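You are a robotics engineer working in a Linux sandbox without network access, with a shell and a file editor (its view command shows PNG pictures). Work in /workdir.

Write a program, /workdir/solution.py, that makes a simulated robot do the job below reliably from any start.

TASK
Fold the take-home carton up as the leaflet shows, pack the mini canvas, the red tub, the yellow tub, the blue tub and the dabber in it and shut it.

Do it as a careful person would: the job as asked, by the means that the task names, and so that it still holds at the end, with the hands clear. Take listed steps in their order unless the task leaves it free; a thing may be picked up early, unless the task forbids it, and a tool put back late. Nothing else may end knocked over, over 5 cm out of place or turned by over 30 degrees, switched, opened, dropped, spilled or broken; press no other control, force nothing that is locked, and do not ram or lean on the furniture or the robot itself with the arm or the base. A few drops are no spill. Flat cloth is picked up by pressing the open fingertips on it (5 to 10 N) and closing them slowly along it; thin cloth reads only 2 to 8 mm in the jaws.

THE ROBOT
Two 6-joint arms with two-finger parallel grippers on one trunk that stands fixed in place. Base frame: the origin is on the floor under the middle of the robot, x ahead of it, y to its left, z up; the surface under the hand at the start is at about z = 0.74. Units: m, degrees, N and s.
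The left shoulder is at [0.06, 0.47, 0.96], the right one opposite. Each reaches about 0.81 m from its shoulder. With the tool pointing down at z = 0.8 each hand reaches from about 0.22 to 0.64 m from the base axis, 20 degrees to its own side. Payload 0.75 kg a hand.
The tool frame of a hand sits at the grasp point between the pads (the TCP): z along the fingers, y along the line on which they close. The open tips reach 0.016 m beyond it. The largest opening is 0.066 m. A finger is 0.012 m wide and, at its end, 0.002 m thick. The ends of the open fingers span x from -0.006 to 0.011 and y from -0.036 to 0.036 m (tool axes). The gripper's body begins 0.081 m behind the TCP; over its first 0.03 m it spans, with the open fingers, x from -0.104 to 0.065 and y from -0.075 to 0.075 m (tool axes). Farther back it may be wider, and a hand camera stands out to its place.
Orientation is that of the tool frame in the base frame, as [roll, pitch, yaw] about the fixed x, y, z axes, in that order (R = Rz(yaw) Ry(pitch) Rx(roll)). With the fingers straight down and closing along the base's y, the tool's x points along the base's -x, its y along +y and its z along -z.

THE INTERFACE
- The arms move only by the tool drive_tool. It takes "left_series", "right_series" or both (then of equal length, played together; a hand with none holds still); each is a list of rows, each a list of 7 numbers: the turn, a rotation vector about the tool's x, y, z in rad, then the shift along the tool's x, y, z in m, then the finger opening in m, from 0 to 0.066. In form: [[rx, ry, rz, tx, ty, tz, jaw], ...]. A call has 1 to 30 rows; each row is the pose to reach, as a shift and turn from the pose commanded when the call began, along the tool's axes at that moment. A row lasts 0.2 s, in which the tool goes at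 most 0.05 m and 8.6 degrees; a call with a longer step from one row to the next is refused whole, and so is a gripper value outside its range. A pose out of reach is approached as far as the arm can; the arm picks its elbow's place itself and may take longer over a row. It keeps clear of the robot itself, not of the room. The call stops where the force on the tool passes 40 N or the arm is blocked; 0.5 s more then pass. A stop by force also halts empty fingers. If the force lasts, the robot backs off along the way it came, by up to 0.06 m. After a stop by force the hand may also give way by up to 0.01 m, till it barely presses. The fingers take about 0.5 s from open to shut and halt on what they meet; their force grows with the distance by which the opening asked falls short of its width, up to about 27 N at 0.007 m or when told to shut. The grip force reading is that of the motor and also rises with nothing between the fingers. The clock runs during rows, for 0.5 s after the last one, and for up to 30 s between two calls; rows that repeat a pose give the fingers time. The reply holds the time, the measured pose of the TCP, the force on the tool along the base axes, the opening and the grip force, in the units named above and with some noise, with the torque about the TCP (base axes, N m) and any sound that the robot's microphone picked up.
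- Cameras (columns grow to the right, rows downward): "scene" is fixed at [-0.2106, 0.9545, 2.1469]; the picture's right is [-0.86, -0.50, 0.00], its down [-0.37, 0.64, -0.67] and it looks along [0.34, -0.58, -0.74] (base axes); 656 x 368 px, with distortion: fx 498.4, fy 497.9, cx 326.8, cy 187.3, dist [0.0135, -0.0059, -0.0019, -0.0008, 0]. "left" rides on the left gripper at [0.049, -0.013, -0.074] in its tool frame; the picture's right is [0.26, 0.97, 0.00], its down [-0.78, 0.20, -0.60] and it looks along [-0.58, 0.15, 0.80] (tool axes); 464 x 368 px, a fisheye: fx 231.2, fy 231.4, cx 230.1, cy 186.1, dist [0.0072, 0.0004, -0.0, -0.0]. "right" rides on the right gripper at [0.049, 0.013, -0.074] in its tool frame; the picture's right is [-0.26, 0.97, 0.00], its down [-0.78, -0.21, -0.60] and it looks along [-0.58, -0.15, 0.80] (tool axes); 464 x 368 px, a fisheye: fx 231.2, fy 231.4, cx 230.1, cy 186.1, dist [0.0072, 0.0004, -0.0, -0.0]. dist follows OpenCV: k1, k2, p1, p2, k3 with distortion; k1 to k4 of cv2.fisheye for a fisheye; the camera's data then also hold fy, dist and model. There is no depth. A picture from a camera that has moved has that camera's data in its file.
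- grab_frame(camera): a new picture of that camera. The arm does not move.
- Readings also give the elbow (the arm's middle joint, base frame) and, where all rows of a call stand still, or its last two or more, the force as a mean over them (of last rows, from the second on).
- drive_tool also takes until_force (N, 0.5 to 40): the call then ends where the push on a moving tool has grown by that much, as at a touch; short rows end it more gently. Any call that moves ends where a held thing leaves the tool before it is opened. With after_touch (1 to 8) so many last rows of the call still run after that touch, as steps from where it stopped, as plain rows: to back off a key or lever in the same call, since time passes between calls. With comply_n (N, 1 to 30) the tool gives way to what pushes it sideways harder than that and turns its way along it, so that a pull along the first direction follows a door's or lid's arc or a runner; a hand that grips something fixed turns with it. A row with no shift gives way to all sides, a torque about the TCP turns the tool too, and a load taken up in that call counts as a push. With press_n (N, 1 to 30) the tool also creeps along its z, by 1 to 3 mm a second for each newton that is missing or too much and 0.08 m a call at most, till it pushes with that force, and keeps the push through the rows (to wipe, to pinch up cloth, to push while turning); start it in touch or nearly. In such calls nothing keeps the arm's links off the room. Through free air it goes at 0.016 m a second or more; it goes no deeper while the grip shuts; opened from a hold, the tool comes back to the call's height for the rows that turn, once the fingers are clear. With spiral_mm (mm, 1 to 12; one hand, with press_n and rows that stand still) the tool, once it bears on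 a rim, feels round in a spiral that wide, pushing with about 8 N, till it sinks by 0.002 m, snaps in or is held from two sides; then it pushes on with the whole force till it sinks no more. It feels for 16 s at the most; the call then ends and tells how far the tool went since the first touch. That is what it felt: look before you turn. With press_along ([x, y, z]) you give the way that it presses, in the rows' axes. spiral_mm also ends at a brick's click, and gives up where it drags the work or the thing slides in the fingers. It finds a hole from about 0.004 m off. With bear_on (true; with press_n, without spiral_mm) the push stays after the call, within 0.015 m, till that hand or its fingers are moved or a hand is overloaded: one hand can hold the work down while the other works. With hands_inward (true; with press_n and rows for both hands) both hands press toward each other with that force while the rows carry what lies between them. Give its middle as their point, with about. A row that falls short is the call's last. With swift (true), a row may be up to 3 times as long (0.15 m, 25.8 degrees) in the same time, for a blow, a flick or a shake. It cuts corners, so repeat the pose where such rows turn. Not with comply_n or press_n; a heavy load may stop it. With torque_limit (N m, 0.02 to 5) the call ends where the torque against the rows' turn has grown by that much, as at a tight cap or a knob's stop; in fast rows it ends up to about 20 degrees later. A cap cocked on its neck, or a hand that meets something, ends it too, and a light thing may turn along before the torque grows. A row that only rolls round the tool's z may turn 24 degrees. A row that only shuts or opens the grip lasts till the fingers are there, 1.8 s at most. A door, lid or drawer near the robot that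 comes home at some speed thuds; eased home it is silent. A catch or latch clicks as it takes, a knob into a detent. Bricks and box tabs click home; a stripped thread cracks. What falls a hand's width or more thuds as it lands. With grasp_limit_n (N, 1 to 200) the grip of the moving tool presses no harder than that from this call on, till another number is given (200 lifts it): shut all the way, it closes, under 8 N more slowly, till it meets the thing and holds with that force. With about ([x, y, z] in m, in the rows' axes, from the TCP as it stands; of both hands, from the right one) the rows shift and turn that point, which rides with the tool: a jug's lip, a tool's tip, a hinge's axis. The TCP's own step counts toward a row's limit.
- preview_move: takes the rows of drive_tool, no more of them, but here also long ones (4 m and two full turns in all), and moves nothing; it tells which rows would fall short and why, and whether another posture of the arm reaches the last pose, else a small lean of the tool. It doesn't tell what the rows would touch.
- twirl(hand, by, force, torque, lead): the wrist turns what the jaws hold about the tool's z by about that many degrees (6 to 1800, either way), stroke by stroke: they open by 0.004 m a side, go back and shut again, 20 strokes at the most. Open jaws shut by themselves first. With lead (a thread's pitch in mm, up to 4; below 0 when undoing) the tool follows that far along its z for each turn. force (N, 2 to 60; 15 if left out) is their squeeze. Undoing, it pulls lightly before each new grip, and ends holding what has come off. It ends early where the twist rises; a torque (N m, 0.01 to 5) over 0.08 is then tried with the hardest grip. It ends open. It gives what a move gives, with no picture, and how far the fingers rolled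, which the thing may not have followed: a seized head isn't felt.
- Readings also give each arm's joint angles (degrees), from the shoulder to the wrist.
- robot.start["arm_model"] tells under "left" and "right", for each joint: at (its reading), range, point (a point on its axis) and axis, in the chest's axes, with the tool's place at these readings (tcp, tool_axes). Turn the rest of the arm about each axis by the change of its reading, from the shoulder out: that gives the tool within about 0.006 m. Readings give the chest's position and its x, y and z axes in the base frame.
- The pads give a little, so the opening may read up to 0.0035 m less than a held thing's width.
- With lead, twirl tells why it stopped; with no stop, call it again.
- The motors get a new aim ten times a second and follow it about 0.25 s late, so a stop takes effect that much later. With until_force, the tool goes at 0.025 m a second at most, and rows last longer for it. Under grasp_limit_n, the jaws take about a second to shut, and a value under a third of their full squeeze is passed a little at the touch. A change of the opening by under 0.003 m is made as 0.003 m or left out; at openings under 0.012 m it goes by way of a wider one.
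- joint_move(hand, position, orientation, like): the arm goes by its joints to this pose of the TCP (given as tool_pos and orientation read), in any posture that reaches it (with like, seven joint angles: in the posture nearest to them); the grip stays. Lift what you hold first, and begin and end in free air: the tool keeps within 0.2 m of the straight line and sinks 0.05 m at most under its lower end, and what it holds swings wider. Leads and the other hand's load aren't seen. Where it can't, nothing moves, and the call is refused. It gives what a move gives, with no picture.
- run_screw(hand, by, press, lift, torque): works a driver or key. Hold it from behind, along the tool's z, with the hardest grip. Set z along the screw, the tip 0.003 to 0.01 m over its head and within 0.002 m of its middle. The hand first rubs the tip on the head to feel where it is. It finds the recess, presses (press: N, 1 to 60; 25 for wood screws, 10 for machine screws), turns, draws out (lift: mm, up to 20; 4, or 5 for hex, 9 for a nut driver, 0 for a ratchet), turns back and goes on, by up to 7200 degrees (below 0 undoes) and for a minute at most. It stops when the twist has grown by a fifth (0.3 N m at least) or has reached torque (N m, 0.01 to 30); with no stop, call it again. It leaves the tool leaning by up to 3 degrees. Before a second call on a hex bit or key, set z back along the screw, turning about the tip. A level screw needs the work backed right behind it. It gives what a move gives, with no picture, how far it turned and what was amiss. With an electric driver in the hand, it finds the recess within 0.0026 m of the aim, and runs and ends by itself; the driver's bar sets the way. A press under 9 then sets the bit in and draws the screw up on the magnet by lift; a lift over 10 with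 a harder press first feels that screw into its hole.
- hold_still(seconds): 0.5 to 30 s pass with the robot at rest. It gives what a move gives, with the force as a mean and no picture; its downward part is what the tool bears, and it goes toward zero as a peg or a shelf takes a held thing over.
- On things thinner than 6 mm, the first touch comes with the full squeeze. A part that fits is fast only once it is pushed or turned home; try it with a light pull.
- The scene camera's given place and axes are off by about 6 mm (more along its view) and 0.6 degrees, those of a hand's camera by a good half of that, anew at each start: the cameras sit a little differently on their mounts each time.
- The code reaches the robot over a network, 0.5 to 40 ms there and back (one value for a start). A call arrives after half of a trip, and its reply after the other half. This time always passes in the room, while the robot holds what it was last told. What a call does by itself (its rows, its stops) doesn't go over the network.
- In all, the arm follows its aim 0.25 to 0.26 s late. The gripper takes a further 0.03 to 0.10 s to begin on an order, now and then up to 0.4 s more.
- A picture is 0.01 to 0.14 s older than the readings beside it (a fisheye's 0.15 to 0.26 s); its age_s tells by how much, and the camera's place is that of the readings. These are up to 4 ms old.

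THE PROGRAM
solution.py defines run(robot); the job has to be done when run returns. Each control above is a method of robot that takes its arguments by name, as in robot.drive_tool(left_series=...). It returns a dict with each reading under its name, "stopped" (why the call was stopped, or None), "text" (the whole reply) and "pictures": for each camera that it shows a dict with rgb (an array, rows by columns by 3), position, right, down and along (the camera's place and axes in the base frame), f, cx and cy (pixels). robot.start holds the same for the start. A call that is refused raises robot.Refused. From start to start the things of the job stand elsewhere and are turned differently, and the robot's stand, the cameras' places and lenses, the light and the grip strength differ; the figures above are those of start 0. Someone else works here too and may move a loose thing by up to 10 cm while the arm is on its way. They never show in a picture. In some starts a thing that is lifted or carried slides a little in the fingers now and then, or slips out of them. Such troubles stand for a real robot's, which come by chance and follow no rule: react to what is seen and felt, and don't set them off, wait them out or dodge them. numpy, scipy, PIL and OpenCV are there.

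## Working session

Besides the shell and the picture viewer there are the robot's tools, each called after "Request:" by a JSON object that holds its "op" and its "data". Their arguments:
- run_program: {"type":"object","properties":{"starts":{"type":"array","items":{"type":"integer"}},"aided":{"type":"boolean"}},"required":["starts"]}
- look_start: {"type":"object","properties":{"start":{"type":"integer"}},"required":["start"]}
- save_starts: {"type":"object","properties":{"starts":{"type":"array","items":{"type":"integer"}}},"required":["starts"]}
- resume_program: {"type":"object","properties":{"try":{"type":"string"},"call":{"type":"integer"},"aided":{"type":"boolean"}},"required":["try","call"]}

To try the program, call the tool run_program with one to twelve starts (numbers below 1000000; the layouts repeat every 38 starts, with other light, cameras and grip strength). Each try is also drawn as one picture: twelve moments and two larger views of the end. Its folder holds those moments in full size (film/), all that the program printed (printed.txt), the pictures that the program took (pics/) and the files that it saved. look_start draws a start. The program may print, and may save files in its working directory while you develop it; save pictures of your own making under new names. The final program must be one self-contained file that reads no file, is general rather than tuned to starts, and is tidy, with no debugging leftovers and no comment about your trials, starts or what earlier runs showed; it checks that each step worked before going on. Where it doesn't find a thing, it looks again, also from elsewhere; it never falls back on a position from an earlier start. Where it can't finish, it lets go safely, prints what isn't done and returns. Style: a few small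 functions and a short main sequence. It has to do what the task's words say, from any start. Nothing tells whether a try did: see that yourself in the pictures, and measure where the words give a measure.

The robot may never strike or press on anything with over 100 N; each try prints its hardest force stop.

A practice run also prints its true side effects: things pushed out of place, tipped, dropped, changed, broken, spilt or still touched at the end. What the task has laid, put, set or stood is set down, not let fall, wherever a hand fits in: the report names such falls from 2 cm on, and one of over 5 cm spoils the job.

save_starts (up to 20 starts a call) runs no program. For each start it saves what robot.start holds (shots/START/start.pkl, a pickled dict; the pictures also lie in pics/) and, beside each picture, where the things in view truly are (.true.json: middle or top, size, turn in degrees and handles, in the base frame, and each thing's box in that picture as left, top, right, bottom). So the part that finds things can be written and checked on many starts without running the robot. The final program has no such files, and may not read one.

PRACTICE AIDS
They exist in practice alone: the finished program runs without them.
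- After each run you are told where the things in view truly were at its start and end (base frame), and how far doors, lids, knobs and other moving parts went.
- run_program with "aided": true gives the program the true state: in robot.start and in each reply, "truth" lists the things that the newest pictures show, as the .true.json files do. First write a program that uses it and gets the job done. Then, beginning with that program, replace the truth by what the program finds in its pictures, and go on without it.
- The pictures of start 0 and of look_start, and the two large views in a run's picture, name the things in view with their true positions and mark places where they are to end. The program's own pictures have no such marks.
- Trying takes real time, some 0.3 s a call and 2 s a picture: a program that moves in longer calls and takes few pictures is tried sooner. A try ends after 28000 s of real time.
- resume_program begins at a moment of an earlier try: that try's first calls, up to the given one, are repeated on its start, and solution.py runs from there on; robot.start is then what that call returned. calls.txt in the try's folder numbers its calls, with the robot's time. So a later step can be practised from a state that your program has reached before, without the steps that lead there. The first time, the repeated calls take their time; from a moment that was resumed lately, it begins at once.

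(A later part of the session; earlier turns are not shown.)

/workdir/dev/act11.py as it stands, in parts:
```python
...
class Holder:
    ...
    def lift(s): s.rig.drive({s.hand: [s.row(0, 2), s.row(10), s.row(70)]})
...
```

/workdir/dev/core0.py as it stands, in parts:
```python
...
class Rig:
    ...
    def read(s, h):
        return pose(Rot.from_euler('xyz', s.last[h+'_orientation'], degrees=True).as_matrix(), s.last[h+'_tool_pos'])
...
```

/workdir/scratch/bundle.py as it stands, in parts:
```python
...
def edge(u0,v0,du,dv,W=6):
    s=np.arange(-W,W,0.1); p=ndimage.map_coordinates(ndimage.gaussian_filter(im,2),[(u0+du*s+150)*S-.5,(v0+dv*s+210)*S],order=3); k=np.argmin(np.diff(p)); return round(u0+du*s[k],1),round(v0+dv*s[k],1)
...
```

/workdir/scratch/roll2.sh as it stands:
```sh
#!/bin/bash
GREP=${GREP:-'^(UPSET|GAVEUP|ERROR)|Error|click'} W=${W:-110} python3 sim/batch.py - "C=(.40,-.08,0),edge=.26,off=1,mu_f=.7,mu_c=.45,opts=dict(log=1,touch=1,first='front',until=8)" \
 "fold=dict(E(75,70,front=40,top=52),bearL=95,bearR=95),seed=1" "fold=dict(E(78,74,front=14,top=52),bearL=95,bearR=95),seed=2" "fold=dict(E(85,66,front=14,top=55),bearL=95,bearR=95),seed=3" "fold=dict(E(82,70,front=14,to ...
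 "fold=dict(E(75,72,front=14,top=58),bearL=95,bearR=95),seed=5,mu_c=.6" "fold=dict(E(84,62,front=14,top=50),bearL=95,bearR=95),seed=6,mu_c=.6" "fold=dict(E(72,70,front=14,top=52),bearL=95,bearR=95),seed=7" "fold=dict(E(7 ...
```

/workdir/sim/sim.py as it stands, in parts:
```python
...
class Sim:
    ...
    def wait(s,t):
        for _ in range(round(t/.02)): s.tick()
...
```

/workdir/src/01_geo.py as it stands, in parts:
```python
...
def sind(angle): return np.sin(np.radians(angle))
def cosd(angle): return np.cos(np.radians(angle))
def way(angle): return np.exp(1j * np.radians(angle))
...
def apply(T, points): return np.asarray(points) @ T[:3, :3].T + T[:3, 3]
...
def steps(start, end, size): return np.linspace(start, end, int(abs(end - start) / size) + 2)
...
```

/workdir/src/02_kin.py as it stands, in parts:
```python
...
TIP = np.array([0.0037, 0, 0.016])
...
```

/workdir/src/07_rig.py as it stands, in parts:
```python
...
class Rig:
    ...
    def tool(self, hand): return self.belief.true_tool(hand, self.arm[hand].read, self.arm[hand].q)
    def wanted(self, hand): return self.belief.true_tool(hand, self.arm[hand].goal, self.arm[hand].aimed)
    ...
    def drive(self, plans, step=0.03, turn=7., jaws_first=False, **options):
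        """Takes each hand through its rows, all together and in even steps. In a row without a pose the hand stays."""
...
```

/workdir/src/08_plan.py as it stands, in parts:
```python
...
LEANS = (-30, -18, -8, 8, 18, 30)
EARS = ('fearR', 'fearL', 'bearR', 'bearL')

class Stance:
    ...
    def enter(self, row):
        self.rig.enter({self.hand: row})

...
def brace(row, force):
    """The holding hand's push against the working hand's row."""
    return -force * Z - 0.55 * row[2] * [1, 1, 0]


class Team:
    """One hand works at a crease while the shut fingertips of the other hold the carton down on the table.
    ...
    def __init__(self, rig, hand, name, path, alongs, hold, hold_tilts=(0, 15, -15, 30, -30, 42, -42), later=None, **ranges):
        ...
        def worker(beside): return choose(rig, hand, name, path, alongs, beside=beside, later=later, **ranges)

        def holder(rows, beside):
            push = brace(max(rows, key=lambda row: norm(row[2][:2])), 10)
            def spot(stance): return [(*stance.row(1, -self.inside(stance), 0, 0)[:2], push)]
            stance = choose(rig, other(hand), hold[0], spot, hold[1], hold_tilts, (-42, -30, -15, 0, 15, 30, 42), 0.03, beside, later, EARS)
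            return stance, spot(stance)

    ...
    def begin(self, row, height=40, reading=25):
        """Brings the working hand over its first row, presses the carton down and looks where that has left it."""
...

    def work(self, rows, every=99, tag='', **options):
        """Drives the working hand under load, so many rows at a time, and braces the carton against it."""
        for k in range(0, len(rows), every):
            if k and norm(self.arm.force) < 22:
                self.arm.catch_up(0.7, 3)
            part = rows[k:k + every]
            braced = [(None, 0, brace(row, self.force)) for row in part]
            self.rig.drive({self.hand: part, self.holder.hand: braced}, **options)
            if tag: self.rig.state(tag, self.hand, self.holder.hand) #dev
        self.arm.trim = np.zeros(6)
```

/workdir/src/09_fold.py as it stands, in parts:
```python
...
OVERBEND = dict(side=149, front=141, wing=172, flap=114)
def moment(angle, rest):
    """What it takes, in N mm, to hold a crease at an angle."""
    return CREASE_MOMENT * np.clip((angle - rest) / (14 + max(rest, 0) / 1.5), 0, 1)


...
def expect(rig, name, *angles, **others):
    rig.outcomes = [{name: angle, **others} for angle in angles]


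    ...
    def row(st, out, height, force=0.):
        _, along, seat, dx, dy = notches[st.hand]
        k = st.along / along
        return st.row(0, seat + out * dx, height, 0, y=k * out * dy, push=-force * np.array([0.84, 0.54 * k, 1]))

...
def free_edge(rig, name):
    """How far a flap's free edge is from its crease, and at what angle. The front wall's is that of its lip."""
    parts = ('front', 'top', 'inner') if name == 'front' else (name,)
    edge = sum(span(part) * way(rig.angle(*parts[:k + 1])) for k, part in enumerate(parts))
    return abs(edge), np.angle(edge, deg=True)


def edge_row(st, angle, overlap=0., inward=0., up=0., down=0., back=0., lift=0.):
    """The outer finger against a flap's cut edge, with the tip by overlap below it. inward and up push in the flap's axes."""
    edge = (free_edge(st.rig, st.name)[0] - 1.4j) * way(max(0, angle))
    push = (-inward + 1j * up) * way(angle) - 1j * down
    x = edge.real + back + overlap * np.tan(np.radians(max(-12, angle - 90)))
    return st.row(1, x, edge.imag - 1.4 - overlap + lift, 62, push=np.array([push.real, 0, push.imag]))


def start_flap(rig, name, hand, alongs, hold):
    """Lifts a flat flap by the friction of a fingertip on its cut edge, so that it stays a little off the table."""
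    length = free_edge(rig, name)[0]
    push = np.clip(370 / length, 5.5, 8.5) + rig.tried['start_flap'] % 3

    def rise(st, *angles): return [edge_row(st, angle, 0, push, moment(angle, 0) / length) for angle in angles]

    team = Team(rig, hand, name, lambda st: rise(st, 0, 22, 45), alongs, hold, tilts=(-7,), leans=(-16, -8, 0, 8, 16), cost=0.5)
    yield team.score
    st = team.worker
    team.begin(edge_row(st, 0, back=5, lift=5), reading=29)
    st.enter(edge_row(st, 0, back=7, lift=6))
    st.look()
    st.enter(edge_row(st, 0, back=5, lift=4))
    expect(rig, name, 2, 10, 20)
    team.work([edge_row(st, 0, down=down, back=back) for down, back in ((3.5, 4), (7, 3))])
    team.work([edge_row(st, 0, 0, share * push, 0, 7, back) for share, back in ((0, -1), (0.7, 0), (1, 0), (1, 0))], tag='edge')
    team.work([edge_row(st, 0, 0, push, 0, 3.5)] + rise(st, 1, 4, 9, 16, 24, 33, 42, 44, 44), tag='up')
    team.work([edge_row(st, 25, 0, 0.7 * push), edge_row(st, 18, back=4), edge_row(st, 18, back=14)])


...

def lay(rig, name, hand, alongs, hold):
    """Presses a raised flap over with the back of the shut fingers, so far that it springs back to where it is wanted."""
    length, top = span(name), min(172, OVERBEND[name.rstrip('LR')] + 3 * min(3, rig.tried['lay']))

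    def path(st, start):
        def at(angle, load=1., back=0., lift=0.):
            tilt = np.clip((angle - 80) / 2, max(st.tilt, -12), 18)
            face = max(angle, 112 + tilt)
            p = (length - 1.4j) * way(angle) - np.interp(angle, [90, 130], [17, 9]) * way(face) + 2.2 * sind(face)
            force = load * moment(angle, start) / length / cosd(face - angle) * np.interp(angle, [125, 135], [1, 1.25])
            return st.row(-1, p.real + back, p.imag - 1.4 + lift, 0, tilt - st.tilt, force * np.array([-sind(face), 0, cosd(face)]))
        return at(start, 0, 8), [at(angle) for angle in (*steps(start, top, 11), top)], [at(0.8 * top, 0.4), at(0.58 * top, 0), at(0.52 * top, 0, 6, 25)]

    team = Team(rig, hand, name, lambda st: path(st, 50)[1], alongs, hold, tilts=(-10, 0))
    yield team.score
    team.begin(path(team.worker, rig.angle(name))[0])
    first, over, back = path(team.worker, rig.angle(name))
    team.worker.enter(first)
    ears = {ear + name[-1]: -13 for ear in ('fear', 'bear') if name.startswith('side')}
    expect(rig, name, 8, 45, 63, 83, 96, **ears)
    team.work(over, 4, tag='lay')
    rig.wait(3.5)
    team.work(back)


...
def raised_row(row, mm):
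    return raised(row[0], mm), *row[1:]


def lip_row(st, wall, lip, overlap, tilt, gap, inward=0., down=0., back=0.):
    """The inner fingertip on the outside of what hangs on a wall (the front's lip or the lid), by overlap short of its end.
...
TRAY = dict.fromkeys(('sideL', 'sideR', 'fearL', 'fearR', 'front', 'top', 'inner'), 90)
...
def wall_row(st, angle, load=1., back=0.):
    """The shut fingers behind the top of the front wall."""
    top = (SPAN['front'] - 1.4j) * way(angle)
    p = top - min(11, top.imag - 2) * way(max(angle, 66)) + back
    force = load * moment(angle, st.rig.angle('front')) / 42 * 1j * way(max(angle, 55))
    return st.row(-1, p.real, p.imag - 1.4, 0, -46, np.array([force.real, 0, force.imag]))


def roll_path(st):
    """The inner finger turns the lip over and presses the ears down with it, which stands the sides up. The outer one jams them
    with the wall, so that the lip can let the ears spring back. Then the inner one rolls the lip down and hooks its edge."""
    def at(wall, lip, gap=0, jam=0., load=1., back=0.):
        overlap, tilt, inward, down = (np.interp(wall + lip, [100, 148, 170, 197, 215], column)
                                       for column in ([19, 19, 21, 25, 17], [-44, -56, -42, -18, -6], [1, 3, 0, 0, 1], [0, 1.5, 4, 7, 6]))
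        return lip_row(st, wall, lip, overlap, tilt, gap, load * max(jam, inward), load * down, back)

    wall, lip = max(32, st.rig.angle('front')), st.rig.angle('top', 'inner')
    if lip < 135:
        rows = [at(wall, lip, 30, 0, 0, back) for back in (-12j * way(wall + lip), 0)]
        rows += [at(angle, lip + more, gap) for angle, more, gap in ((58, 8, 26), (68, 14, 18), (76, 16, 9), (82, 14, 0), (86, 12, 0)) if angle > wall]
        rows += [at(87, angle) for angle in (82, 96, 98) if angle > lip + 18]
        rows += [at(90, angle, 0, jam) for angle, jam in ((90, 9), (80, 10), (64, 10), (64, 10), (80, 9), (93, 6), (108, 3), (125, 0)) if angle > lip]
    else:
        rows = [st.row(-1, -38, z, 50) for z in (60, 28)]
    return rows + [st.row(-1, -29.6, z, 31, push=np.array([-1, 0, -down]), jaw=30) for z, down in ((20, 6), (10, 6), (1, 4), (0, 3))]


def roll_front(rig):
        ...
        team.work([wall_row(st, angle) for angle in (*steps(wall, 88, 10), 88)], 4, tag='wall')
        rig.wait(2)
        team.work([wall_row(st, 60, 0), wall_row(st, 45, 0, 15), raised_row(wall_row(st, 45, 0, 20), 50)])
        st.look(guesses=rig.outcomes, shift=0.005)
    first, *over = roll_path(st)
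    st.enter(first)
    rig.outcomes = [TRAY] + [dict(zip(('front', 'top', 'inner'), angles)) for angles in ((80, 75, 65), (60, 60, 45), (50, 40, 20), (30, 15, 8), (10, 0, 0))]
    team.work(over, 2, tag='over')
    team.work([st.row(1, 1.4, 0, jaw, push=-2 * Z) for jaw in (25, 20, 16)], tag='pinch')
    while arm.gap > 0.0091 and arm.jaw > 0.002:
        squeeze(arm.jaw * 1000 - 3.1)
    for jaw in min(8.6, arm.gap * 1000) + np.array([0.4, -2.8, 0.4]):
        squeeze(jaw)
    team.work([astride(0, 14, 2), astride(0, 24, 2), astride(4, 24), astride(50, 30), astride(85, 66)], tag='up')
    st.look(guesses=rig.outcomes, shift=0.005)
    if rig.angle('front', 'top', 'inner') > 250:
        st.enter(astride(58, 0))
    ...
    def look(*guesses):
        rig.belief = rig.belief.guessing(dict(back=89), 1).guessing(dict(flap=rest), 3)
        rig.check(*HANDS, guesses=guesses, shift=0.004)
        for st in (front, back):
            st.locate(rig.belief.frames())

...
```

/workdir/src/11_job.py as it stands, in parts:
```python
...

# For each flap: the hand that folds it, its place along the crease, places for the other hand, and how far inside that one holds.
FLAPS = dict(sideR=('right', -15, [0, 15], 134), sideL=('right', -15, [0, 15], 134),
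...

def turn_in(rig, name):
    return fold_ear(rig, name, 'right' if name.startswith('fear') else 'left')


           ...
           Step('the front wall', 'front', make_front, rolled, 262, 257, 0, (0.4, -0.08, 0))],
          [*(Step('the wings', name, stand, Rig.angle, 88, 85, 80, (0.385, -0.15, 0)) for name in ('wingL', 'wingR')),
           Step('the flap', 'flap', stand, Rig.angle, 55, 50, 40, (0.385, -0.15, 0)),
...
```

```bash
cd /workdir; for s in 9 10 13 14 2; do echo "--- $s"; awk '/DONE 0/{k=1} /DONE 1/{k=0} k' runs/041_start$s/log.txt | grep -E ' up \|| scoop \||stances wing|UPSET' | sed 's/| \[0/| [0/; s/ stances//' | cut -c1-150 | head -22; done
```

```text
--- 9
 wingL l along 250 lean 0 tilt -7 side 1 score 13.5; wingL r along 235 lean -42 tilt 15 side 1 score 5.9;
 #433 up | l [-62 260 39] e[23 10 5] F[-1 0 -4] gap 62.1/0 | hold 30 | | [0.36, -0.168, 0.742] -11.0 0
 wingL l along 250 lean 8 tilt -7 side 1 score 10.8; wingL r along 250 lean -30 tilt 0 side -1 score 4.2;
 #453 up | l [-59 258 40] e[27 12 6] F[-2 1 -5] gap 62.1/0 | hold 29 | wingL=2 | [0.361, -0.167, 0.742] -11.0 0
 wingL l along 250 lean 0 tilt -7 side 1 score 10.6; wingL r along 250 lean -30 tilt 0 side -1 score 3.4;
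 #474 up | l [-87 249 29] e[-1 -1 -4] F[-14  0 -4] gap 64.0/6 | hold 31 | wingL=38 | [0.362, -0.164, 0.742] -11.0 0
 wingL l along 250 lean 16 tilt -7 side 1 score 4.5; wingL r along 235 lean -42 tilt 0 side 1 score 9.0;
 #490 scoop | l [-87 243 20] e[-1 -2 -0] F[-11  2 -6] gap 63.7/5 | hold 25 | wingL=34 | [0.365, -0.161, 0.742] -12.0 0
 #491 scoop | l [-77 243 31] e[0 -2 3] F[-10  2 -3] gap 63.4/4 | hold 26 | wingL=55 | [0.365, -0.161, 0.742] -12.0 0
 #492 scoop | l [-60 243 35] e[1 -3 1] F[-14  4  4] gap 63.0/3 | hold 24 | wingL=83 | [0.365, -0.161, 0.742] -12.0 0
 #493 scoop | l [-56 243 35] e[-2 -2 1] F[-14  5  5] gap 63.0/3 | hold 26 | wingL=91 | [0.365, -0.161, 0.742] -12.0 0
 wingL l along 295 lean 30 tilt 0 side 1 score 8.1; wingL r along 175 lean -15 tilt 0 side 1 score 12.3;
 wingR l along 250 lean -8 tilt -7 side -1 score 6.6; wingR r along 235 lean 15 tilt 30 side -1 score 5.9;
 #542 up | l [49 231 21] e[-36 -15 -13] F[12 -10 -3] gap 62.1/0 | hold 29 | wingR=7 | [0.372, -0.15, 0.742] 0.0 0
 wingR l along 250 lean -16 tilt -7 side -1 score 8.1; wingR r along 235 lean 42 tilt 0 side -1 score 6.6;
 #558 scoop | l [88 249 25] e[-1 3 1] F[19 -6 -4] gap 63.7/5 | hold 26 | wingR=36 | [0.371, -0.148, 0.742] 0.0 0
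 #559 scoop | l [79 249 34] e[0 4 0] F[15 -6 -2] gap 63.4/4 | hold 24 | wingR=55 | [0.371, -0.147, 0.742] 0.0 0
 #560 scoop | l [61 247 37] e[1 2 3] F[14 -4 -1] gap 63.0/2 | hold 24 | wingR=83 | [0.371, -0.147, 0.742] 0.0 0
 #561 scoop | l [57 248 36] e[3 3 2] F[13 -3 1] gap 63.0/2 | hold 26 | wingR=90 | [0.371, -0.147, 0.742] 0.0 0
 wingR l along 280 lean -8 tilt -10 side -1 score 11.9; wingR r along 175 lean 30 tilt 0 side 1 score 9.6;
 #601 up | l [-1 319 37] e[-1 -7 6] F[-3 12 4] gap 63.4/4 | hold 28 | flap=56 | [0.373, -0.146, 0.742] 0.0 0
 #617 scoop | l [1 316 22] e[1 -6 3] F[2 6 -4] gap 62.4/2 | hold 23 | flap=56 | [0.375, -0.142, 0.742] 0.0 0
--- 10
 wingL l along 250 lean 0 tilt -7 side 1 score 13.4; wingL r along 235 lean -42 tilt 15 side 1 score 4.7;
 #385 up | l [-89 250 27] e[-3 -0 -6] F[-14  2 -6] gap 63.8/6 | hold 26 | wingL=31 | [0.363, -0.171, 0.742] -11.0 0
 wingL l along 250 lean 0 tilt -7 side -1 score 13.3; wingL r along 235 lean -42 tilt 15 side 1 score 5.3;
 #401 scoop | l [-89 249 17] e[-3 -1 -3] F[-13  2 -6] gap 63.6/6 | hold 23 | wingL=31 | [0.365, -0.168, 0.742] -12.0 0
 #402 scoop | l [-84 249 24] e[-6 -2 -3] F[-13  3 -3] gap 63.5/5 | hold 24 | wingL=44 | [0.365, -0.168, 0.742] -12.0 0
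 #403 scoop | l [-61 248 31] e[-0 -3 -0] F[-14  6  5] gap 62.8/3 | hold 24 | wingL=82 | [0.365, -0.168, 0.742] -12.0 0
 #404 scoop | l [-56 247 31] e[-2 -3 0] F[-14  4  4] gap 62.8/3 | hold 23 | wingL=92 | [0.365, -0.168, 0.742] -12.0 0
 wingL l along 295 lean 30 tilt 0 side 1 score 7.6; wingL r along 175 lean -15 tilt 0 side 1 score 13.0;
 wingR l along 250 lean -8 tilt -7 side -1 score 6.5; wingR r along 235 lean 15 tilt 30 side -1 score 5.8;
 #453 up | l [49 234 18] e[-36 -13 -14] F[12 -9 -4] gap 61.8/0 | hold 27 | | [0.376, -0.151, 0.742] 1.0 0
 wingR l along 250 lean 0 tilt -7 side -1 score 3.8; wingR r along 235 lean 30 tilt 15 side -1 score 4.8;
 #473 up | l [84 256 30] e[-1 5 -2] F[23 -8 -1] gap 63.8/7 | hold 32 | wingR=37 | [0.379, -0.147, 0.742] 3.0 0
 wingR l along 250 lean -16 tilt -7 side -1 score 9.6; wingR r along 235 lean 42 tilt 0 side -1 score 6.9;
 #490 scoop | l [83 247 24] e[-2 2 2] F[18 -5 -2] gap 63.1/5 | hold 24 | wingR=45 | [0.381, -0.143, 0.742] 3.0 0
 #491 scoop | l [77 247 30] e[-0 2 1] F[15 -6 -3] gap 62.6/3 | hold 25 | wingR=58 | [0.381, -0.143, 0.742] 3.0 0
 #492 scoop | l [62 247 35] e[2 1 2] F[13 -5 -2] gap 62.6/3 | hold 24 | wingR=82 | [0.381, -0.143, 0.742] 3.0 0
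 #493 scoop | l [55 247 35] e[2 2 1] F[14 -4 -1] gap 62.6/3 | hold 24 | wingR=93 | [0.381, -0.143, 0.742] 3.0 0
 wingR l along 280 lean -8 tilt -10 side -1 score 10.6; wingR r along 175 lean 30 tilt 0 side 1 score 9.6;
 #533 up | l [-0 322 33] e[-1 -4 3] F[-4 12 1] gap 63.4/5 | hold 30 | flap=49 | [0.382, -0.142, 0.742] 3.0 0
 #549 scoop | l [2 320 21] e[2 -3 3] F[-2 11 -1] gap 63.4/4 | hold 25 | flap=48 | [0.382, -0.14, 0.742] 3.0 0
 #550 scoop | l [2 310 26] e[2 -6 2] F[1 6 -4] gap 62.6/2 | hold 23 | flap=65 | [0.382, -0.14, 0.742] 3.0 0
 #551 scoop | l [1 300 32] e[1 -1 1] F[-6 11 4] gap 62.6/2 | hold 22 | flap=84 | [0.382, -0.14, 0.742] 3.0 0
--- 13
 wingL l along 250 lean 0 tilt -7 side 1 score 13.2; wingL r along 235 lean -42 tilt 15 side 1 score 5.3;
 #552 up | l [-66 266 29] e[21 16 -4] F[-1 1 -4] gap 61.6/0 | hold 26 | | [0.368, -0.164, 0.742] -10.0 0
 wingL l along 250 lean 8 tilt -7 side 1 score 10.8; wingL r along 250 lean -30 tilt 0 side -1 score 3.2;
 #572 up | l [-61 261 31] e[25 16 -2] F[4 -4 -6] gap 62.0/0 | hold 26 | | [0.375, -0.16, 0.742] -12.0 0
 wingL l along 250 lean 16 tilt -7 side 1 score 1.0; wingL r along 235 lean -30 tilt -15 side -1 score 3.5;
 #592 up | l [-60 266 31] e[26 21 -2] F[-1 2 -4] gap 62.3/0 | hold 30 | | [0.379, -0.152, 0.742] -12.0 0
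 wingL l along 250 lean 16 tilt -7 side 1 score 1.8; wingL r along 235 lean -42 tilt 0 side 1 score 3.5;
 #612 up | l [-63 261 32] e[22 16 -2] F[-1 0 -5] gap 62.1/0 | hold 26 | | [0.377, -0.146, 0.742] -11.0 0
 wingL l along 250 lean 0 tilt -7 side -1 score 8.1; wingL r along 235 lean -42 tilt 15 side 1 score 4.3;
 #642 up | l [-55 271 24] e[32 21 -8] F[1 1 -5] gap 62.0/0 | hold 25 | | [0.39, -0.18, 0.742] -1.0 0
 wingL l along 250 lean 0 tilt -7 side -1 score 12.9; wingL r along 235 lean -42 tilt 15 side 1 score 4.0;
 #656 scoop | l [-68 263 19] e[23 13 -4] F[1 1 -5] gap 62.0/0 | hold 17 | | [0.39, -0.175, 0.742] -3.0 0
 #657 scoop | l [-59 268 25] e[20 17 -9] F[-2 2 -3] gap 62.0/0 | hold 18 | | [0.389, -0.175, 0.742] -3.0 0
 #658 scoop | l [-52 262 22] e[9 11 -10] F[-4 6 2] gap 62.0/0 | hold 19 | | [0.389, -0.175, 0.742] -3.0 0
 #659 scoop | l [-51 253 28] e[2 3 -3] F[-2 3 -1] gap 62.0/0 | hold 18 | | [0.389, -0.175, 0.742] -3.0 0
 wingL l along 250 lean 8 tilt -7 side -1 score 5.9; wingL r along 235 lean -42 tilt 15 side 1 score 3.3;
 #679 up | l [-56 267 26] e[31 21 -7] F[-2 1 -3] gap 62.0/0 | hold 22 | | [0.386, -0.17, 0.742] -4.0 0
 wingL l along 250 lean 0 tilt -7 side -1 score 11.2; wingL r along 235 lean -42 tilt 15 side 1 score 1.7;
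 #700 up | l [-62 269 25] e[24 19 -7] F[-0 1 -5] gap 62.0/0 | hold 26 | | [0.391, -0.166, 0.742] -5.0 0
 wingL l along 250 lean 8 tilt -7 side -1 score 6.9; wingL r along 235 lean -42 tilt 15 side 1 score 4.2;
 #731 up | l [-56 266 23] e[31 21 -9] F[-0 0 -5] gap 62.0/0 | hold 28 | | [0.393, -0.182, 0.742] -1.0 0
 wingL l along 250 lean 0 tilt -7 side 1 score 7.0; wingL r along 235 lean -42 tilt 15 side 1 score 3.2;
--- 14
 wingL l along 250 lean 0 tilt -7 side -1 score 7.7; wingL r along 235 lean -42 tilt 15 side 1 score 4.3;
 #536 up | l [-60 267 24] e[26 17 -8] F[-0 -0 -4] gap 61.5/0 | hold 26 | | [0.386, -0.179, 0.742] 1.0 0
 wingL l along 250 lean 8 tilt -7 side -1 score 7.7; wingL r along 235 lean -42 tilt 15 side 1 score 3.1;
 #556 up | l [-58 266 25] e[29 20 -7] F[-0 0 -4] gap 61.5/0 | hold 28 | | [0.392, -0.176, 0.742] 0.0 0
 wingL l along 250 lean 0 tilt -7 side 1 score 0.2; wingL r along 250 lean -30 tilt 0 side -1 score 2.9;
 #576 up | l [-58 273 24] e[28 22 -7] F[-1 2 -4] gap 61.5/0 | hold 25 | | [0.399, -0.169, 0.742] -2.0 0
 wingL l along 250 lean 8 tilt -7 side 1 score 5.4; wingL r along 235 lean -30 tilt -15 side -1 score 1.9;
 #597 up | l [-63 262 27] e[23 16 -5] F[-1 0 -5] gap 61.5/0 | hold 27 | | [0.402, -0.164, 0.742] -2.0 0
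 wingL l along 250 lean 0 tilt -7 side 1 score 1.8; wingL r along 250 lean -30 tilt 0 side -1 score 2.3;
 #618 up | l [-62 269 26] e[25 19 -6] F[-0 1 -5] gap 61.5/0 | hold 26 | | [0.398, -0.16, 0.742] 0.0 0
 wingL l along 250 lean 16 tilt -7 side 1 score 6.3; wingL r along 235 lean -42 tilt 0 side 1 score 3.6;
UPSET 649 stopped in row 4 (left hand): the force on the tool passed its limit at 40 N (the readings are from after the stop); the commanded pose is n
 wingL l along 250 lean 16 tilt -7 side 1 score 3.0; wingL r along 235 lean -42 tilt 0 side 1 score 1.9;
 #673 up | l [-69 263 31] e[17 17 -2] F[-1 1 -5] gap 61.9/0 | hold 26 | | [0.39, -0.134, 0.742] -20.0 0
 wingL l along 250 lean 0 tilt -7 side -1 score 8.0; wingL r along 235 lean -42 tilt 15 side 1 score 5.4;
 #705 up | l [-56 271 22] e[31 20 -9] F[1 -1 -5] gap 61.9/0 | hold 26 | | [0.38, -0.182, 0.742] -1.0 0
 wingL l along 250 lean 8 tilt -7 side 1 score 5.8; wingL r along 235 lean -42 tilt 15 side 1 score 4.8;
 #725 up | l [-56 266 23] e[30 20 -8] F[0 -1 -5] gap 61.9/0 | hold 26 | | [0.382, -0.177, 0.742] -2.0 0
 wingL l along 250 lean 8 tilt -7 side -1 score 8.1; wingL r along 235 lean -42 tilt 15 side 1 score 3.4;
 #745 up | l [-61 264 23] e[26 18 -8] F[-0 1 -5] gap 61.9/0 | hold 26 | | [0.385, -0.174, 0.742] -3.0 0
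 wingL l along 250 lean 0 tilt -7 side 1 score 9.9; wingL r along 235 lean -42 tilt 15 side 1 score 1.5;
 #765 up | l [-62 270 23] e[24 19 -7] F[-0 1 -5] gap 61.9/0 | hold 27 | | [0.39, -0.17, 0.742] -5.0 0
--- 2
 wingL l along 250 lean 0 tilt -7 side 1 score 13.3; wingL r along 235 lean -42 tilt 15 side 1 score 5.4;
 #623 up | l [-88 250 29] e[-2 0 -4] F[-13 -0 -6] gap 63.8/6 | hold 27 | wingL=35 | [0.367, -0.165, 0.742] -10.0 0
 wingL l along 250 lean 0 tilt -7 side -1 score 13.2; wingL r along 235 lean -42 tilt 15 side 1 score 5.9;
 #638 scoop | l [-88 251 16] e[-2 1 -3] F[-12  2 -6] gap 63.5/5 | hold 20 | wingL=32 | [0.368, -0.163, 0.742] -10.0 0
 #639 scoop | l [-79 251 27] e[-2 1 -1] F[-10  2 -4] gap 63.3/4 | hold 21 | wingL=52 | [0.368, -0.163, 0.742] -10.0 0
 #640 scoop | l [-61 250 33] e[-0 -1 1] F[-13  7  4] gap 62.8/3 | hold 21 | wingL=82 | [0.368, -0.163, 0.742] -10.0 0
 #641 scoop | l [-54 249 33] e[-1 -1 1] F[-13  7  4] gap 62.8/3 | hold 22 | wingL=95 | [0.368, -0.163, 0.742] -10.0 0
 wingL l along 295 lean 30 tilt 0 side 1 score 7.6; wingL r along 175 lean -15 tilt 0 side 1 score 13.2;
 wingR l along 250 lean -8 tilt -7 side -1 score 6.7; wingR r along 235 lean 15 tilt 30 side -1 score 5.8;
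 #690 up | l [46 232 21] e[-38 -14 -12] F[11 -8 -4] gap 62.0/0 | hold 29 | | [0.373, -0.152, 0.742] 0.0 0
 wingR l along 250 lean -16 tilt -7 side -1 score 6.8; wingR r along 235 lean 15 tilt 30 side -1 score 6.5;
 #711 up | l [40 232 19] e[-45 -15 -15] F[9 -8 -5] gap 62.0/0 | hold 28 | | [0.354, -0.157, 0.742] -1.0 0
 wingR l along 250 lean -16 tilt -7 side 1 score 2.7; wingR r along 250 lean 15 tilt 42 side 1 score 4.5;
 #740 up | l [35 230 16] e[-50 -17 -18] F[2 -2 -3] gap 62.0/0 | hold 33 | | [0.371, -0.171, 0.742] 0.0 0
 wingR l along 250 lean -8 tilt -7 side 1 score 5.4; wingR r along 250 lean 0 tilt 42 side -1 score 1.5;
UPSET 751 a pose was out of reach
 wingR l along 250 lean 0 tilt -7 side -1 score 3.5; wingR r along 250 lean 15 tilt 42 side 1 score 2.8;
 #782 up | l [81 265 13] e[-5 14 -19] F[25 -7 -5] gap 64.5/8 | hold 22 | wingR=10 | [0.367, -0.16, 0.742] 2.0 0
 wingR l along 250 lean -16 tilt -7 side -1 score 8.0; wingR r along 235 lean 42 tilt 0 side -1 score 3.7;
 #796 scoop | l [89 258 12] e[-2 11 -11] F[20 -4 -6] gap 64.0/7 | hold 20 | wingR=8 | [0.371, -0.151, 0.742] 6.0 0
 #797 scoop | l [83 265 18] e[4 18 -16] F[20 -5 -7] gap 63.8/6 | hold 23 | wingR=16 | [0.376, -0.146, 0.742] 8.0 0
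 #798 scoop | l [33 241 19] e[-26 -6 -14] F[8 -8 -4] gap 62.0/0 | hold 20 | wingR=4 | [0.378, -0.144, 0.742] 10.0 0
```

```bash
cd /workdir; cp -r src old/src_042; python3 - <<'E'
import re
p='src/09_fold.py'; s=open(p).read()
a=s.index('def start_flap('); b=s.index('def lay(')
s=s[:a]+'''def lift(rig, name, hand, alongs, hold):
    """Stands a flap up by the friction of a fingertip on its cut edge. The tip gets as far under the edge as the table lets it.
    The soft arm lags behind on the way up, so it lifts the harder the more it lags."""
    team = Team(rig, hand, name, lambda st: [edge_row(st, angle, angle / 8, 6 * cosd(angle)) for angle in (0, 45, 98)], alongs, hold,
                tilts=(-7,), leans=(-16, -8, 0, 8, 16), cost=0.4)
    yield min(team.score, next(lay(rig, name, hand, alongs, hold))) if name == 'sideR' else team.score
    st, strength = team.worker, (1, 1.2, 0.85)[rig.tried['lift'] % 3]

    def at(angle, inward=1., up=0., **place):
        inward *= strength * np.interp(angle, [8, 25, 45, 70, 90], [10, 8, 5.5, 2, 0]) * (48 / length) ** 0.5
        overlap = np.interp(angle, [48, 85], [min(13, length * sind(start)), 13])
        return edge_row(st, angle, overlap, inward, up + moment(angle, start) / length, **place)

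    length, start = free_edge(rig, name)
    team.begin(at(start, 0, back=5, lift=5), reading=28)
    st.enter(at(start, 0, back=7, lift=6))
    st.look()
    length, start = np.maximum(free_edge(rig, name), 0)
    st.enter(at(start, 0, back=5, lift=4))
    expect(rig, name, start, 12, 28, 45, 58)
    down = 3.5 * (length * sind(start) < 8)
    team.work([at(start, 0, down=share * down, back=back) for share, back in ((0.5, 4), (1, 3))])
    team.work([at(start, inward, down=down, back=back) for inward, back in ((0, -1), (0.7, 0), (1, 0), (1, 0))], tag='edge')
    team.work([at(start, down=share * down) for share in (0.65, 0.3, 0)] + [at(start + more) for more in (0.4, 0.9, 1.5, 2.3, 3.3, 4.5, 6, 8)], tag='up')
    angle, up = start + 8, 0.
    for _ in range(14):
        miss = team.miss() / way(angle)
        if angle >= 98 and miss.imag < 5 or miss.real > 16:
            break
        up = np.clip(up + 0.25 * miss.imag, -2, 5)
        angles = np.linspace(angle, min(98, angle + np.clip(11 + angle / 6 - 40 * miss.imag / length, 3, 20)), 4)[1:]
        angle = angles[-1]
        team.work([at(angle, up=up) for angle in angles], tag=f'up {angle:.0f} {up:.1f}')
    rig.wait(1.5)
    team.work([st.row(1, 12, length - 6, 62), st.row(1, length / 2, length + 14, 62), st.row(1, length + 8, length + 10, 62)])


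'''+s[b:]
s=s.replace("min(172, OVERBEND[name.rstrip('LR')] + 3 * min(3, rig.tried['lay']))","OVERBEND[name.rstrip('LR')] + 3 * (name == 'flap') * min(3, rig.tried['lay'])")
open(p,'w').write(s)

p='src/08_plan.py'; s=open(p).read()
s=s.replace("0.55 * row[2] * [1, 1, 0]","0.7 * row[2] * [1, 1, 0]")
s=s.replace("EARS = ('fearR', 'fearL', 'bearR', 'bearL')","FRAIL = ('fearR', 'fearL', 'bearR', 'bearL', 'wingR', 'wingL')").replace("later, EARS)","later, FRAIL)")
s=s.replace('''    def work(self, rows''','''    def miss(self):
        """How far the working hand is short of its aim, in mm: outward as the real part, upward as the imaginary one."""
        x, _, z = (apply(self.rig.wanted(self.hand), TIP) - apply(self.rig.tool(self.hand), TIP)) @ self.worker.frame[:3, :3]
        return 1000 * complex(x, z)

    def work(self, rows''')
open(p,'w').write(s)

p='src/11_job.py'; s=open(p).read()
a=s.index('# For each flap'); b=s.index('def turn_in')
s=s[:a]+'''# For each flap the hand that folds it. Then, for lifting it and for laying it over: places along the crease for that hand,
# places for the other hand, and how far inside the crease that one holds.
FLAPS = dict(side=('right', ([-15], [-15, 0], 134), ([-45, -60, -25], [40, 20, 60], 114)),
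             wing=('left', ([220], [220, 205], 128), ([280, 295, 260], [195, 215, 175], 108)),
             flap=('left', ([0], [0, -20, 20], 145), ([0], [0], 145)),
             front=('right', ([0], [0, -20, 20], 140), ([-30, -45, -10], [55, 35, 75], 120)))


def stand(rig, name):
    """The next action toward standing a flap up."""
    hand, *places = FLAPS[name.rstrip('LR')]
    action, (alongs, *hold) = (lay, places[1]) if rig.angle(name) > 38 else (lift, places[0])
    return action(rig, name, hand, alongs, (name, *hold))


'''+s[b:]
s=s.replace("for name in ('wingL', 'wingR'))","for name in ('wingR', 'wingL'))")
open(p,'w').write(s)
E
grep -n "EARS" src/*.py; grep -n "def way" -A3 src/01_geo.py; grep -n "def steps" -A4 src/01_geo.py; grep -n "P *=\|P\[" sim/sim.py | cut -c1-260 | head -30; cat sim/states.py | cut -c1-220
```

```text
38:def way(angle): return np.exp(1j * np.radians(angle))
39-def norm(v): return np.linalg.norm(v, axis=-1)
40-def unit(v): return np.asarray(v, float) / (np.linalg.norm(v) + 1e-12)
41-def rot(axis, angle): return cv2.Rodrigues(unit(axis) * np.radians(angle))[0]
51:def steps(start, end, size): return np.linspace(start, end, int(abs(end - start) / size) + 2)
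52-def other(hand): return HANDS[hand == 'left']
53-
54-
55-def pose(R, place):
25:        def J(i,ax): return f'<joint name="{h}{i}" axis="{ax}" damping="{P["kp"][i]*.1}" armature="{[.1,.395,.383,.14,.02,.01][i]}" frictionloss="{P["fr"][i]}" solreffriction=".004 1" solimpfriction=".99 .999 .001"/>'
27:        fing=''.join(f'<body name="{h}f{n}" gravcomp="1">{I(.05,i=1e-5)}<joint name="{h}f{n}" type="slide" axis="0 {s} 0" range="-.0005 .0331" armature=".2" damping="150"/>{g("finger"+n,f"""type="mesh" mesh="f{n}" """,col,P["mu_f"])}{box("root"+n,(-25,22),(
37:        act+= [f'<position joint="{h}{i}" kp="{P["kp"][i]}"/>' for i in range(6)]+[f'<position joint="{h}fp" kp="15400" forcelimited="true" forcerange="-54 54"/>']
45:        t=f'<body name="{n}" '+(f'pos="{P["C"][0]} {P["C"][1]} .74" quat="{S(quat(rot([0,0,1],P["C"][2])))}"><freejoint name="base"/>' if par is None else
46:           f'><joint name="{n}" pos="{S(hp)}" axis="{S(ax)}" range="{P["neg"]} {100 if n in("top","inner") and P.get("stiff_top") else P["limit"]}" armature="3e-5" damping=".004" stiffness="1" frictionloss="{.012*LEN[n[:4]]/187}" solreflimit=".004 1" solimp
50:            t+=f'<geom name="{n}{"."*k}" {shape} density="170" contype="1" conaffinity="15" rgba=".95 .93 .88 1" friction="{P["mu_c"]} .002 .0001"/>'
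54:    for name,(x,y,yaw) in (P['items'] or {}).items():
60:    W=''.join(f'<geom name="board{k}" type="box" size=".045 .12 .003" pos="{x} {y} .743" quat="{S(quat(rot([0,0,1],yaw)))}" contype="8" conaffinity="7" rgba=".5 .42 .28 1"/>' for k,(x,y,yaw) in enumerate(P['boards'] or []))
63:<geom name="table" type="box" pos="{P["edge"]+.5} 0 .72" size=".5 .8 .02" contype="8" conaffinity="7" priority="1" friction="{P["mu_t"]} .002 .0001" rgba=".55 .62 .58 1"/>
70:        s.P=P={**DEF,**kw}; s.m=m=mujoco.MjModel.from_xml_string(xml(P)); s.d=d=mujoco.MjData(m)
71:        s.rng=np.random.default_rng(P['seed'])
72:        s.off={h:s.rng.normal(size=6)*[.35,.35,.5,1.2,1.2,1.2]*P['off'] for h in HANDS}
75:        s.My=np.array([P['M0']*LEN[n[:4]]/187*(P['ear'] if 'ear' in n else 1) for n in s.names])
106:        tau=s.d.actuator_force[u:u+6]+s.d.qfrc_applied[s.va[h]:s.va[h]+6]*.5-np.array(s.P['kp'])*.1*s.d.qvel[s.va[h]:s.va[h]+6]
127:                s.d.qfrc_applied[s.va[h]+1]=s.P['sag']
138:        out+=[dict(name=n,centre=s.body(n)[:3,3].round(3).tolist(),yaw=round(float(np.degrees(np.arctan2(*s.body(n)[1::-1,0]))))) for n in s.P['items'] or {}]
162:            for a,b in zip(P,P[1:]):
168:            D={h:inv(P[i])@P[i+1] for h,P in path.items()}; steps=10
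EARS=dict(sideL=75,sideR=75,fearL=98,fearR=98,bearL=98,bearR=98)
EARS2=dict(sideL=66,sideR=66,fearL=85,fearR=85,bearL=85,bearR=85)
def E(S,e=85,**k): return dict(sideL=S,sideR=S,fearL=e,fearR=e,bearL=e,bearR=e,**k)
def TRAY(**k): return dict(sideL=89,sideR=89,fearL=89,fearR=89,bearL=89,bearR=89,front=90,top=90,inner=90,**k)
def PRE(**k): return dict(sideL=88,sideR=89,fearL=85,fearR=86,bearL=85,bearR=85,front=14,**k)
def CAM(S=94,e=-40,**k): return dict(sideL=S,sideR=S,fearL=e,fearR=e,bearL=e,bearR=e,**k)

import json,glob as _g
EDGES=[.258,.205,.255,.35,.254,.307,.278,.25,.268,.264,.257,.257,.23,.257,.21,.268,.307,.275,.275,.268]
def layout(n):
    import numpy as np
    T={}
    for f in _g.glob(f'/workdir/shots/{n}/pics/*.true.json'): T.update({t['name']:t for t in json.load(open(f))['things']})
    items={k:(*T[k]['centre'][:2],T[k]['yaw']) for k in ('mini canvas','red tub','yellow tub','blue tub','dabber') if k in T}
    c=T['take-home carton']; B=[]
    for names in (('red tub','yellow tub','blue tub'),('mini canvas','dabber')):
        P=np.array([items[k][:2] for k in names if k in items])
        if len(P)>1:
            d=P[-1]-P[0]
            if len(P)==3: d=max((a-b for a in P for b in P),key=np.linalg.norm)
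            B.append((*P.mean(0),np.degrees(np.arctan2(d[1],d[0]))-90))
    return dict(C=(*c['centre'][:2],c['yaw']),items=items,boards=B,edge=EDGES[n])
```

```bash
cd /workdir; python3 - <<'E'
p='src/09_fold.py'; s=open(p).read()
a=s.index('def roll_path('); b=s.index('    team.work([st.row(1, 1.4, 0, jaw, push=-2 * Z) for jaw in (25')
s=s[:a]+'''def roll_row(st, wall, lip, gap=0, jam=0., press=0., load=1., back=0., nearer=0.):
    overlap, tilt, inward, down = (np.interp(wall + lip, [100, 148, 170, 197, 215], column)
                                   for column in ([19, 19, 21, 25, 17], [-44, -56, -42, -18, -6], [1, 3, 0, 0, 1], [0, 1.5, 4, 7, 6]))
    return lip_row(st, wall, lip, overlap + nearer, tilt, gap, load * max(jam, inward), load * down + press, back)


def roll_path(st, nearer=0.):
    """The inner finger turns the lip over and presses the ears down with it, which stands the sides up. The outer one jams them
    with the wall, so that the lip can let the ears spring back. Then the inner one rolls the lip down and hooks its edge."""
    wall, lip = max(32, st.rig.angle('front')), st.rig.angle('top', 'inner')
    hook = [st.row(-1, -29.6, z, 31, push=np.array([-1, 0, -down]), jaw=30) for z, down in ((20, 6), (10, 6), (1, 4), (0, 3))]
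    if lip > 135:
        return [st.row(-1, -38, z, 50) for z in (60, 28)], [], hook
    turn = [roll_row(st, wall, lip, 30, load=0, back=back) for back in (-12j * way(wall + lip), 0)]
    turn += [roll_row(st, angle, lip + more, gap) for angle, more, gap in ((58, 8, 26), (68, 14, 18), (76, 16, 9), (82, 14, 0), (86, 12, 0)) if angle > wall]
    seat = [roll_row(st, angle, lip, 0, jam, press, nearer=nearer) for angle, lip, jam, press in
            ((87, 82, 0, 0), (87, 96, 0, 2), (88, 105, 0, 4), (88, 108, 2, 5), (90, 106, 8, 4), (90, 102, 9, 2))]
    seat += [roll_row(st, 90, lip, 0, jam) for lip, jam in ((84, 10), (64, 10), (64, 10), (80, 9), (95, 6), (112, 3))]
    return turn, seat, [roll_row(st, 90, 125)] + hook


def roll_front(rig):
    """Stands the front wall up, rolls it over the ears and squeezes it till its tabs click into their slots."""
    team = Team(rig, 'right', 'front', lambda st: sum(roll_path(st), []), [0], ('front', [0, -20, 20, -40, 40], 150), later=TRAY, leans=(-18, -8, 0, 8))
    yield team.score
    st, arm = team.worker, team.arm
    def astride(z, gap, down=0.): return st.row(0, -3.4, z, gap, push=-down * Z)
    def squeeze(jaw): team.work([st.row(1, 1.4, 0, max(9.6, arm.gap * 1000 - 3), push=-2 * Z, jaw=jaw)] * 2, grasp_limit_n=200, tag=f'jaw {jaw:.1f}')

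    team.begin(roll_path(st)[0][0])
    for more in (0, 6):
        wall, lip = rig.angle('front'), dict(top=rig.angle('top'), inner=rig.angle('inner'))
        if wall < 32 - more / 2:
            rig.drive({st.hand: [raised_row(wall_row(st, wall, 0, 45), mm) for mm in (85, 30)]})
            st.enter(wall_row(st, wall, 0, 14))
            expect(rig, 'front', 16, 30, 44, **lip)
            team.work([wall_row(st, angle) for angle in (*steps(wall, 90 + more, 10), 90 + more)], 4, tag='wall')
            rig.wait(2.5)
            team.work([wall_row(st, 60, 0), wall_row(st, 45, 0, 15), raised_row(wall_row(st, 45, 0, 20), 50)])
            st.look(guesses=rig.outcomes, shift=0.005)
    (first, *turn), seat, hook = roll_path(st)
    st.enter(first)
    rig.outcomes = [TRAY] + [dict(zip(('front', 'top', 'inner'), angles)) for angles in ((80, 78, 65), (60, 70, 28), (54, 60, 5), (35, 35, 2), (12, 25, 0))]
    team.work(turn, 2, tag='over')
    for _ in range(3):
        team.work(seat, 2, tag='over')
        if team.miss().imag > -6 or not seat:
            break
        seat = roll_path(st, 9)[1]
    team.work(hook, 2, tag='over')
'''+s[b:]
open(p,'w').write(s)
E
bash scratch/roll2.sh; grep -h ' over ' scratch/batch0.txt | sed 's/| \[0.*//' | cut -c1-150
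```

```text
--0 (E(75,70,front=40,top=52),bearR=95),seed=1: t=40 peak 25 front=90 top=90 inner=90 sideL=90 fearL=90 sideR=90 fearR=90 |    !! 29 heard: click, click
--1 (E(78,74,front=14,top=52),bearR=95),seed=2: t=49 peak 26 front=90 top=90 inner=90 sideL=90 fearL=90 sideR=90 fearR=90 |    !! 36 heard: click, click
--2 (E(85,66,front=14,top=55),bearR=95),seed=3: t=51 peak 27 front=90 top=90 inner=90 sideL=90 fearL=90 sideR=90 fearR=90 |    !! 38 heard: click, click
--3 (E(82,70,front=14,top=48),bearR=95),seed=4: t=49 peak 26 front=90 top=90 inner=90 sideL=90 fearL=90 sideR=90 fearR=90 |    !! 36 heard: click, click
--4 (E(75,72,front=14,top=58),bearR=95),seed=5,mu_c=.6: t=50 peak 26 front=90 top=90 inner=90 sideL=90 fearL=90 sideR=90 fearR=90 |    !! 37 heard: click, click
--5 (E(84,62,front=14,top=50),bearR=95),seed=6,mu_c=.6: t=50 peak 26 front=90 top=90 inner=90 sideL=90 fearL=90 sideR=90 fearR=90 |    !! 37 heard: click, click
--6 (E(72,70,front=14,top=52),bearR=95),seed=7: t=50 peak 26 front=90 top=90 inner=90 sideL=90 fearL=90 sideR=90 fearR=90 |    !! 37 heard: click, click
--7 (E(78,78,front=35,top=52),bearR=95),seed=8,mu_c=.3: t=40 peak 26 front=90 top=90 inner=90 sideL=90 fearL=90 sideR=90 fearR=90 |    !! 27 heard: click, click
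 #13 over | r [-4 -127  54] e[1 4 1] F[-4 -5 6] gap 53.1/0 | hold 23 | front=55 top=62 inner=2 sideL=74 fearL=77 bearL=95 sideR=74 fearR=77 bearR=95 
 #14 over | r [-4 -100  53] e[0 0 0] F[-4 -7 7] gap 46.7/2 | hold 23 | front=69 top=68 fearL=82 fearR=82 
 #15 over | r [-4 -92 53] e[1 -4 1] F[-6 -10  9] gap 43.4/1 | hold 23 | front=82 top=57 fearL=94 fearR=94 
 #16 over | r [-3 -93 43] e[2 -6 -4] F[1 -1 -1] gap 31.9/1 | hold 22 | front=80 top=88 inner=9 sideL=88 sideR=88 
 #17 over | r [-3 -93 42] e[1 -6 -4] F[-3 -8 13] gap 28.9/6 | hold 22 | inner=20 sideL=90 fearL=89 sideR=90 fearR=89 
 #18 over | r [-5 -85 44] e[0 -0 -2] F[6 -6 -4] gap 30.6/6 | hold 24 | front=91 top=79 inner=11 fearL=93 fearR=93 
 #19 over | r [-4 -85 55] e[1 -0 5] F[-1 -14  7] gap 44.7/3 | hold 24 | top=52 inner=4 sideL=88 fearL=91 sideR=88 fearR=91 
 #20 over | r [-3 -84 50] e[1 -0 3] F[-1 -12 -1] gap 39.5/3 | hold 23 | top=58 inner=6 
 #21 over | r [-3 -84 41] e[1 1 -2] F[-2 -8 9] gap 29.1/1 | hold 21 | top=88 inner=14 
 #22 over | r [-4 -83 24] e[1 -0 1] F[-3 -4 12] gap 30.4/2 | hold 20 | top=94 inner=44 sideL=90 sideR=90 
 #23 over | r [-4 -83  3] e[1 -0 -1] F[-1 -3 8] gap 31.2/5 | hold 19 | front=88 top=91 inner=59 
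 #24 over | r [-4 -83  3] e[1 -0 -0] F[0 -2 5] gap 31.2/5 | hold 19 | 
```

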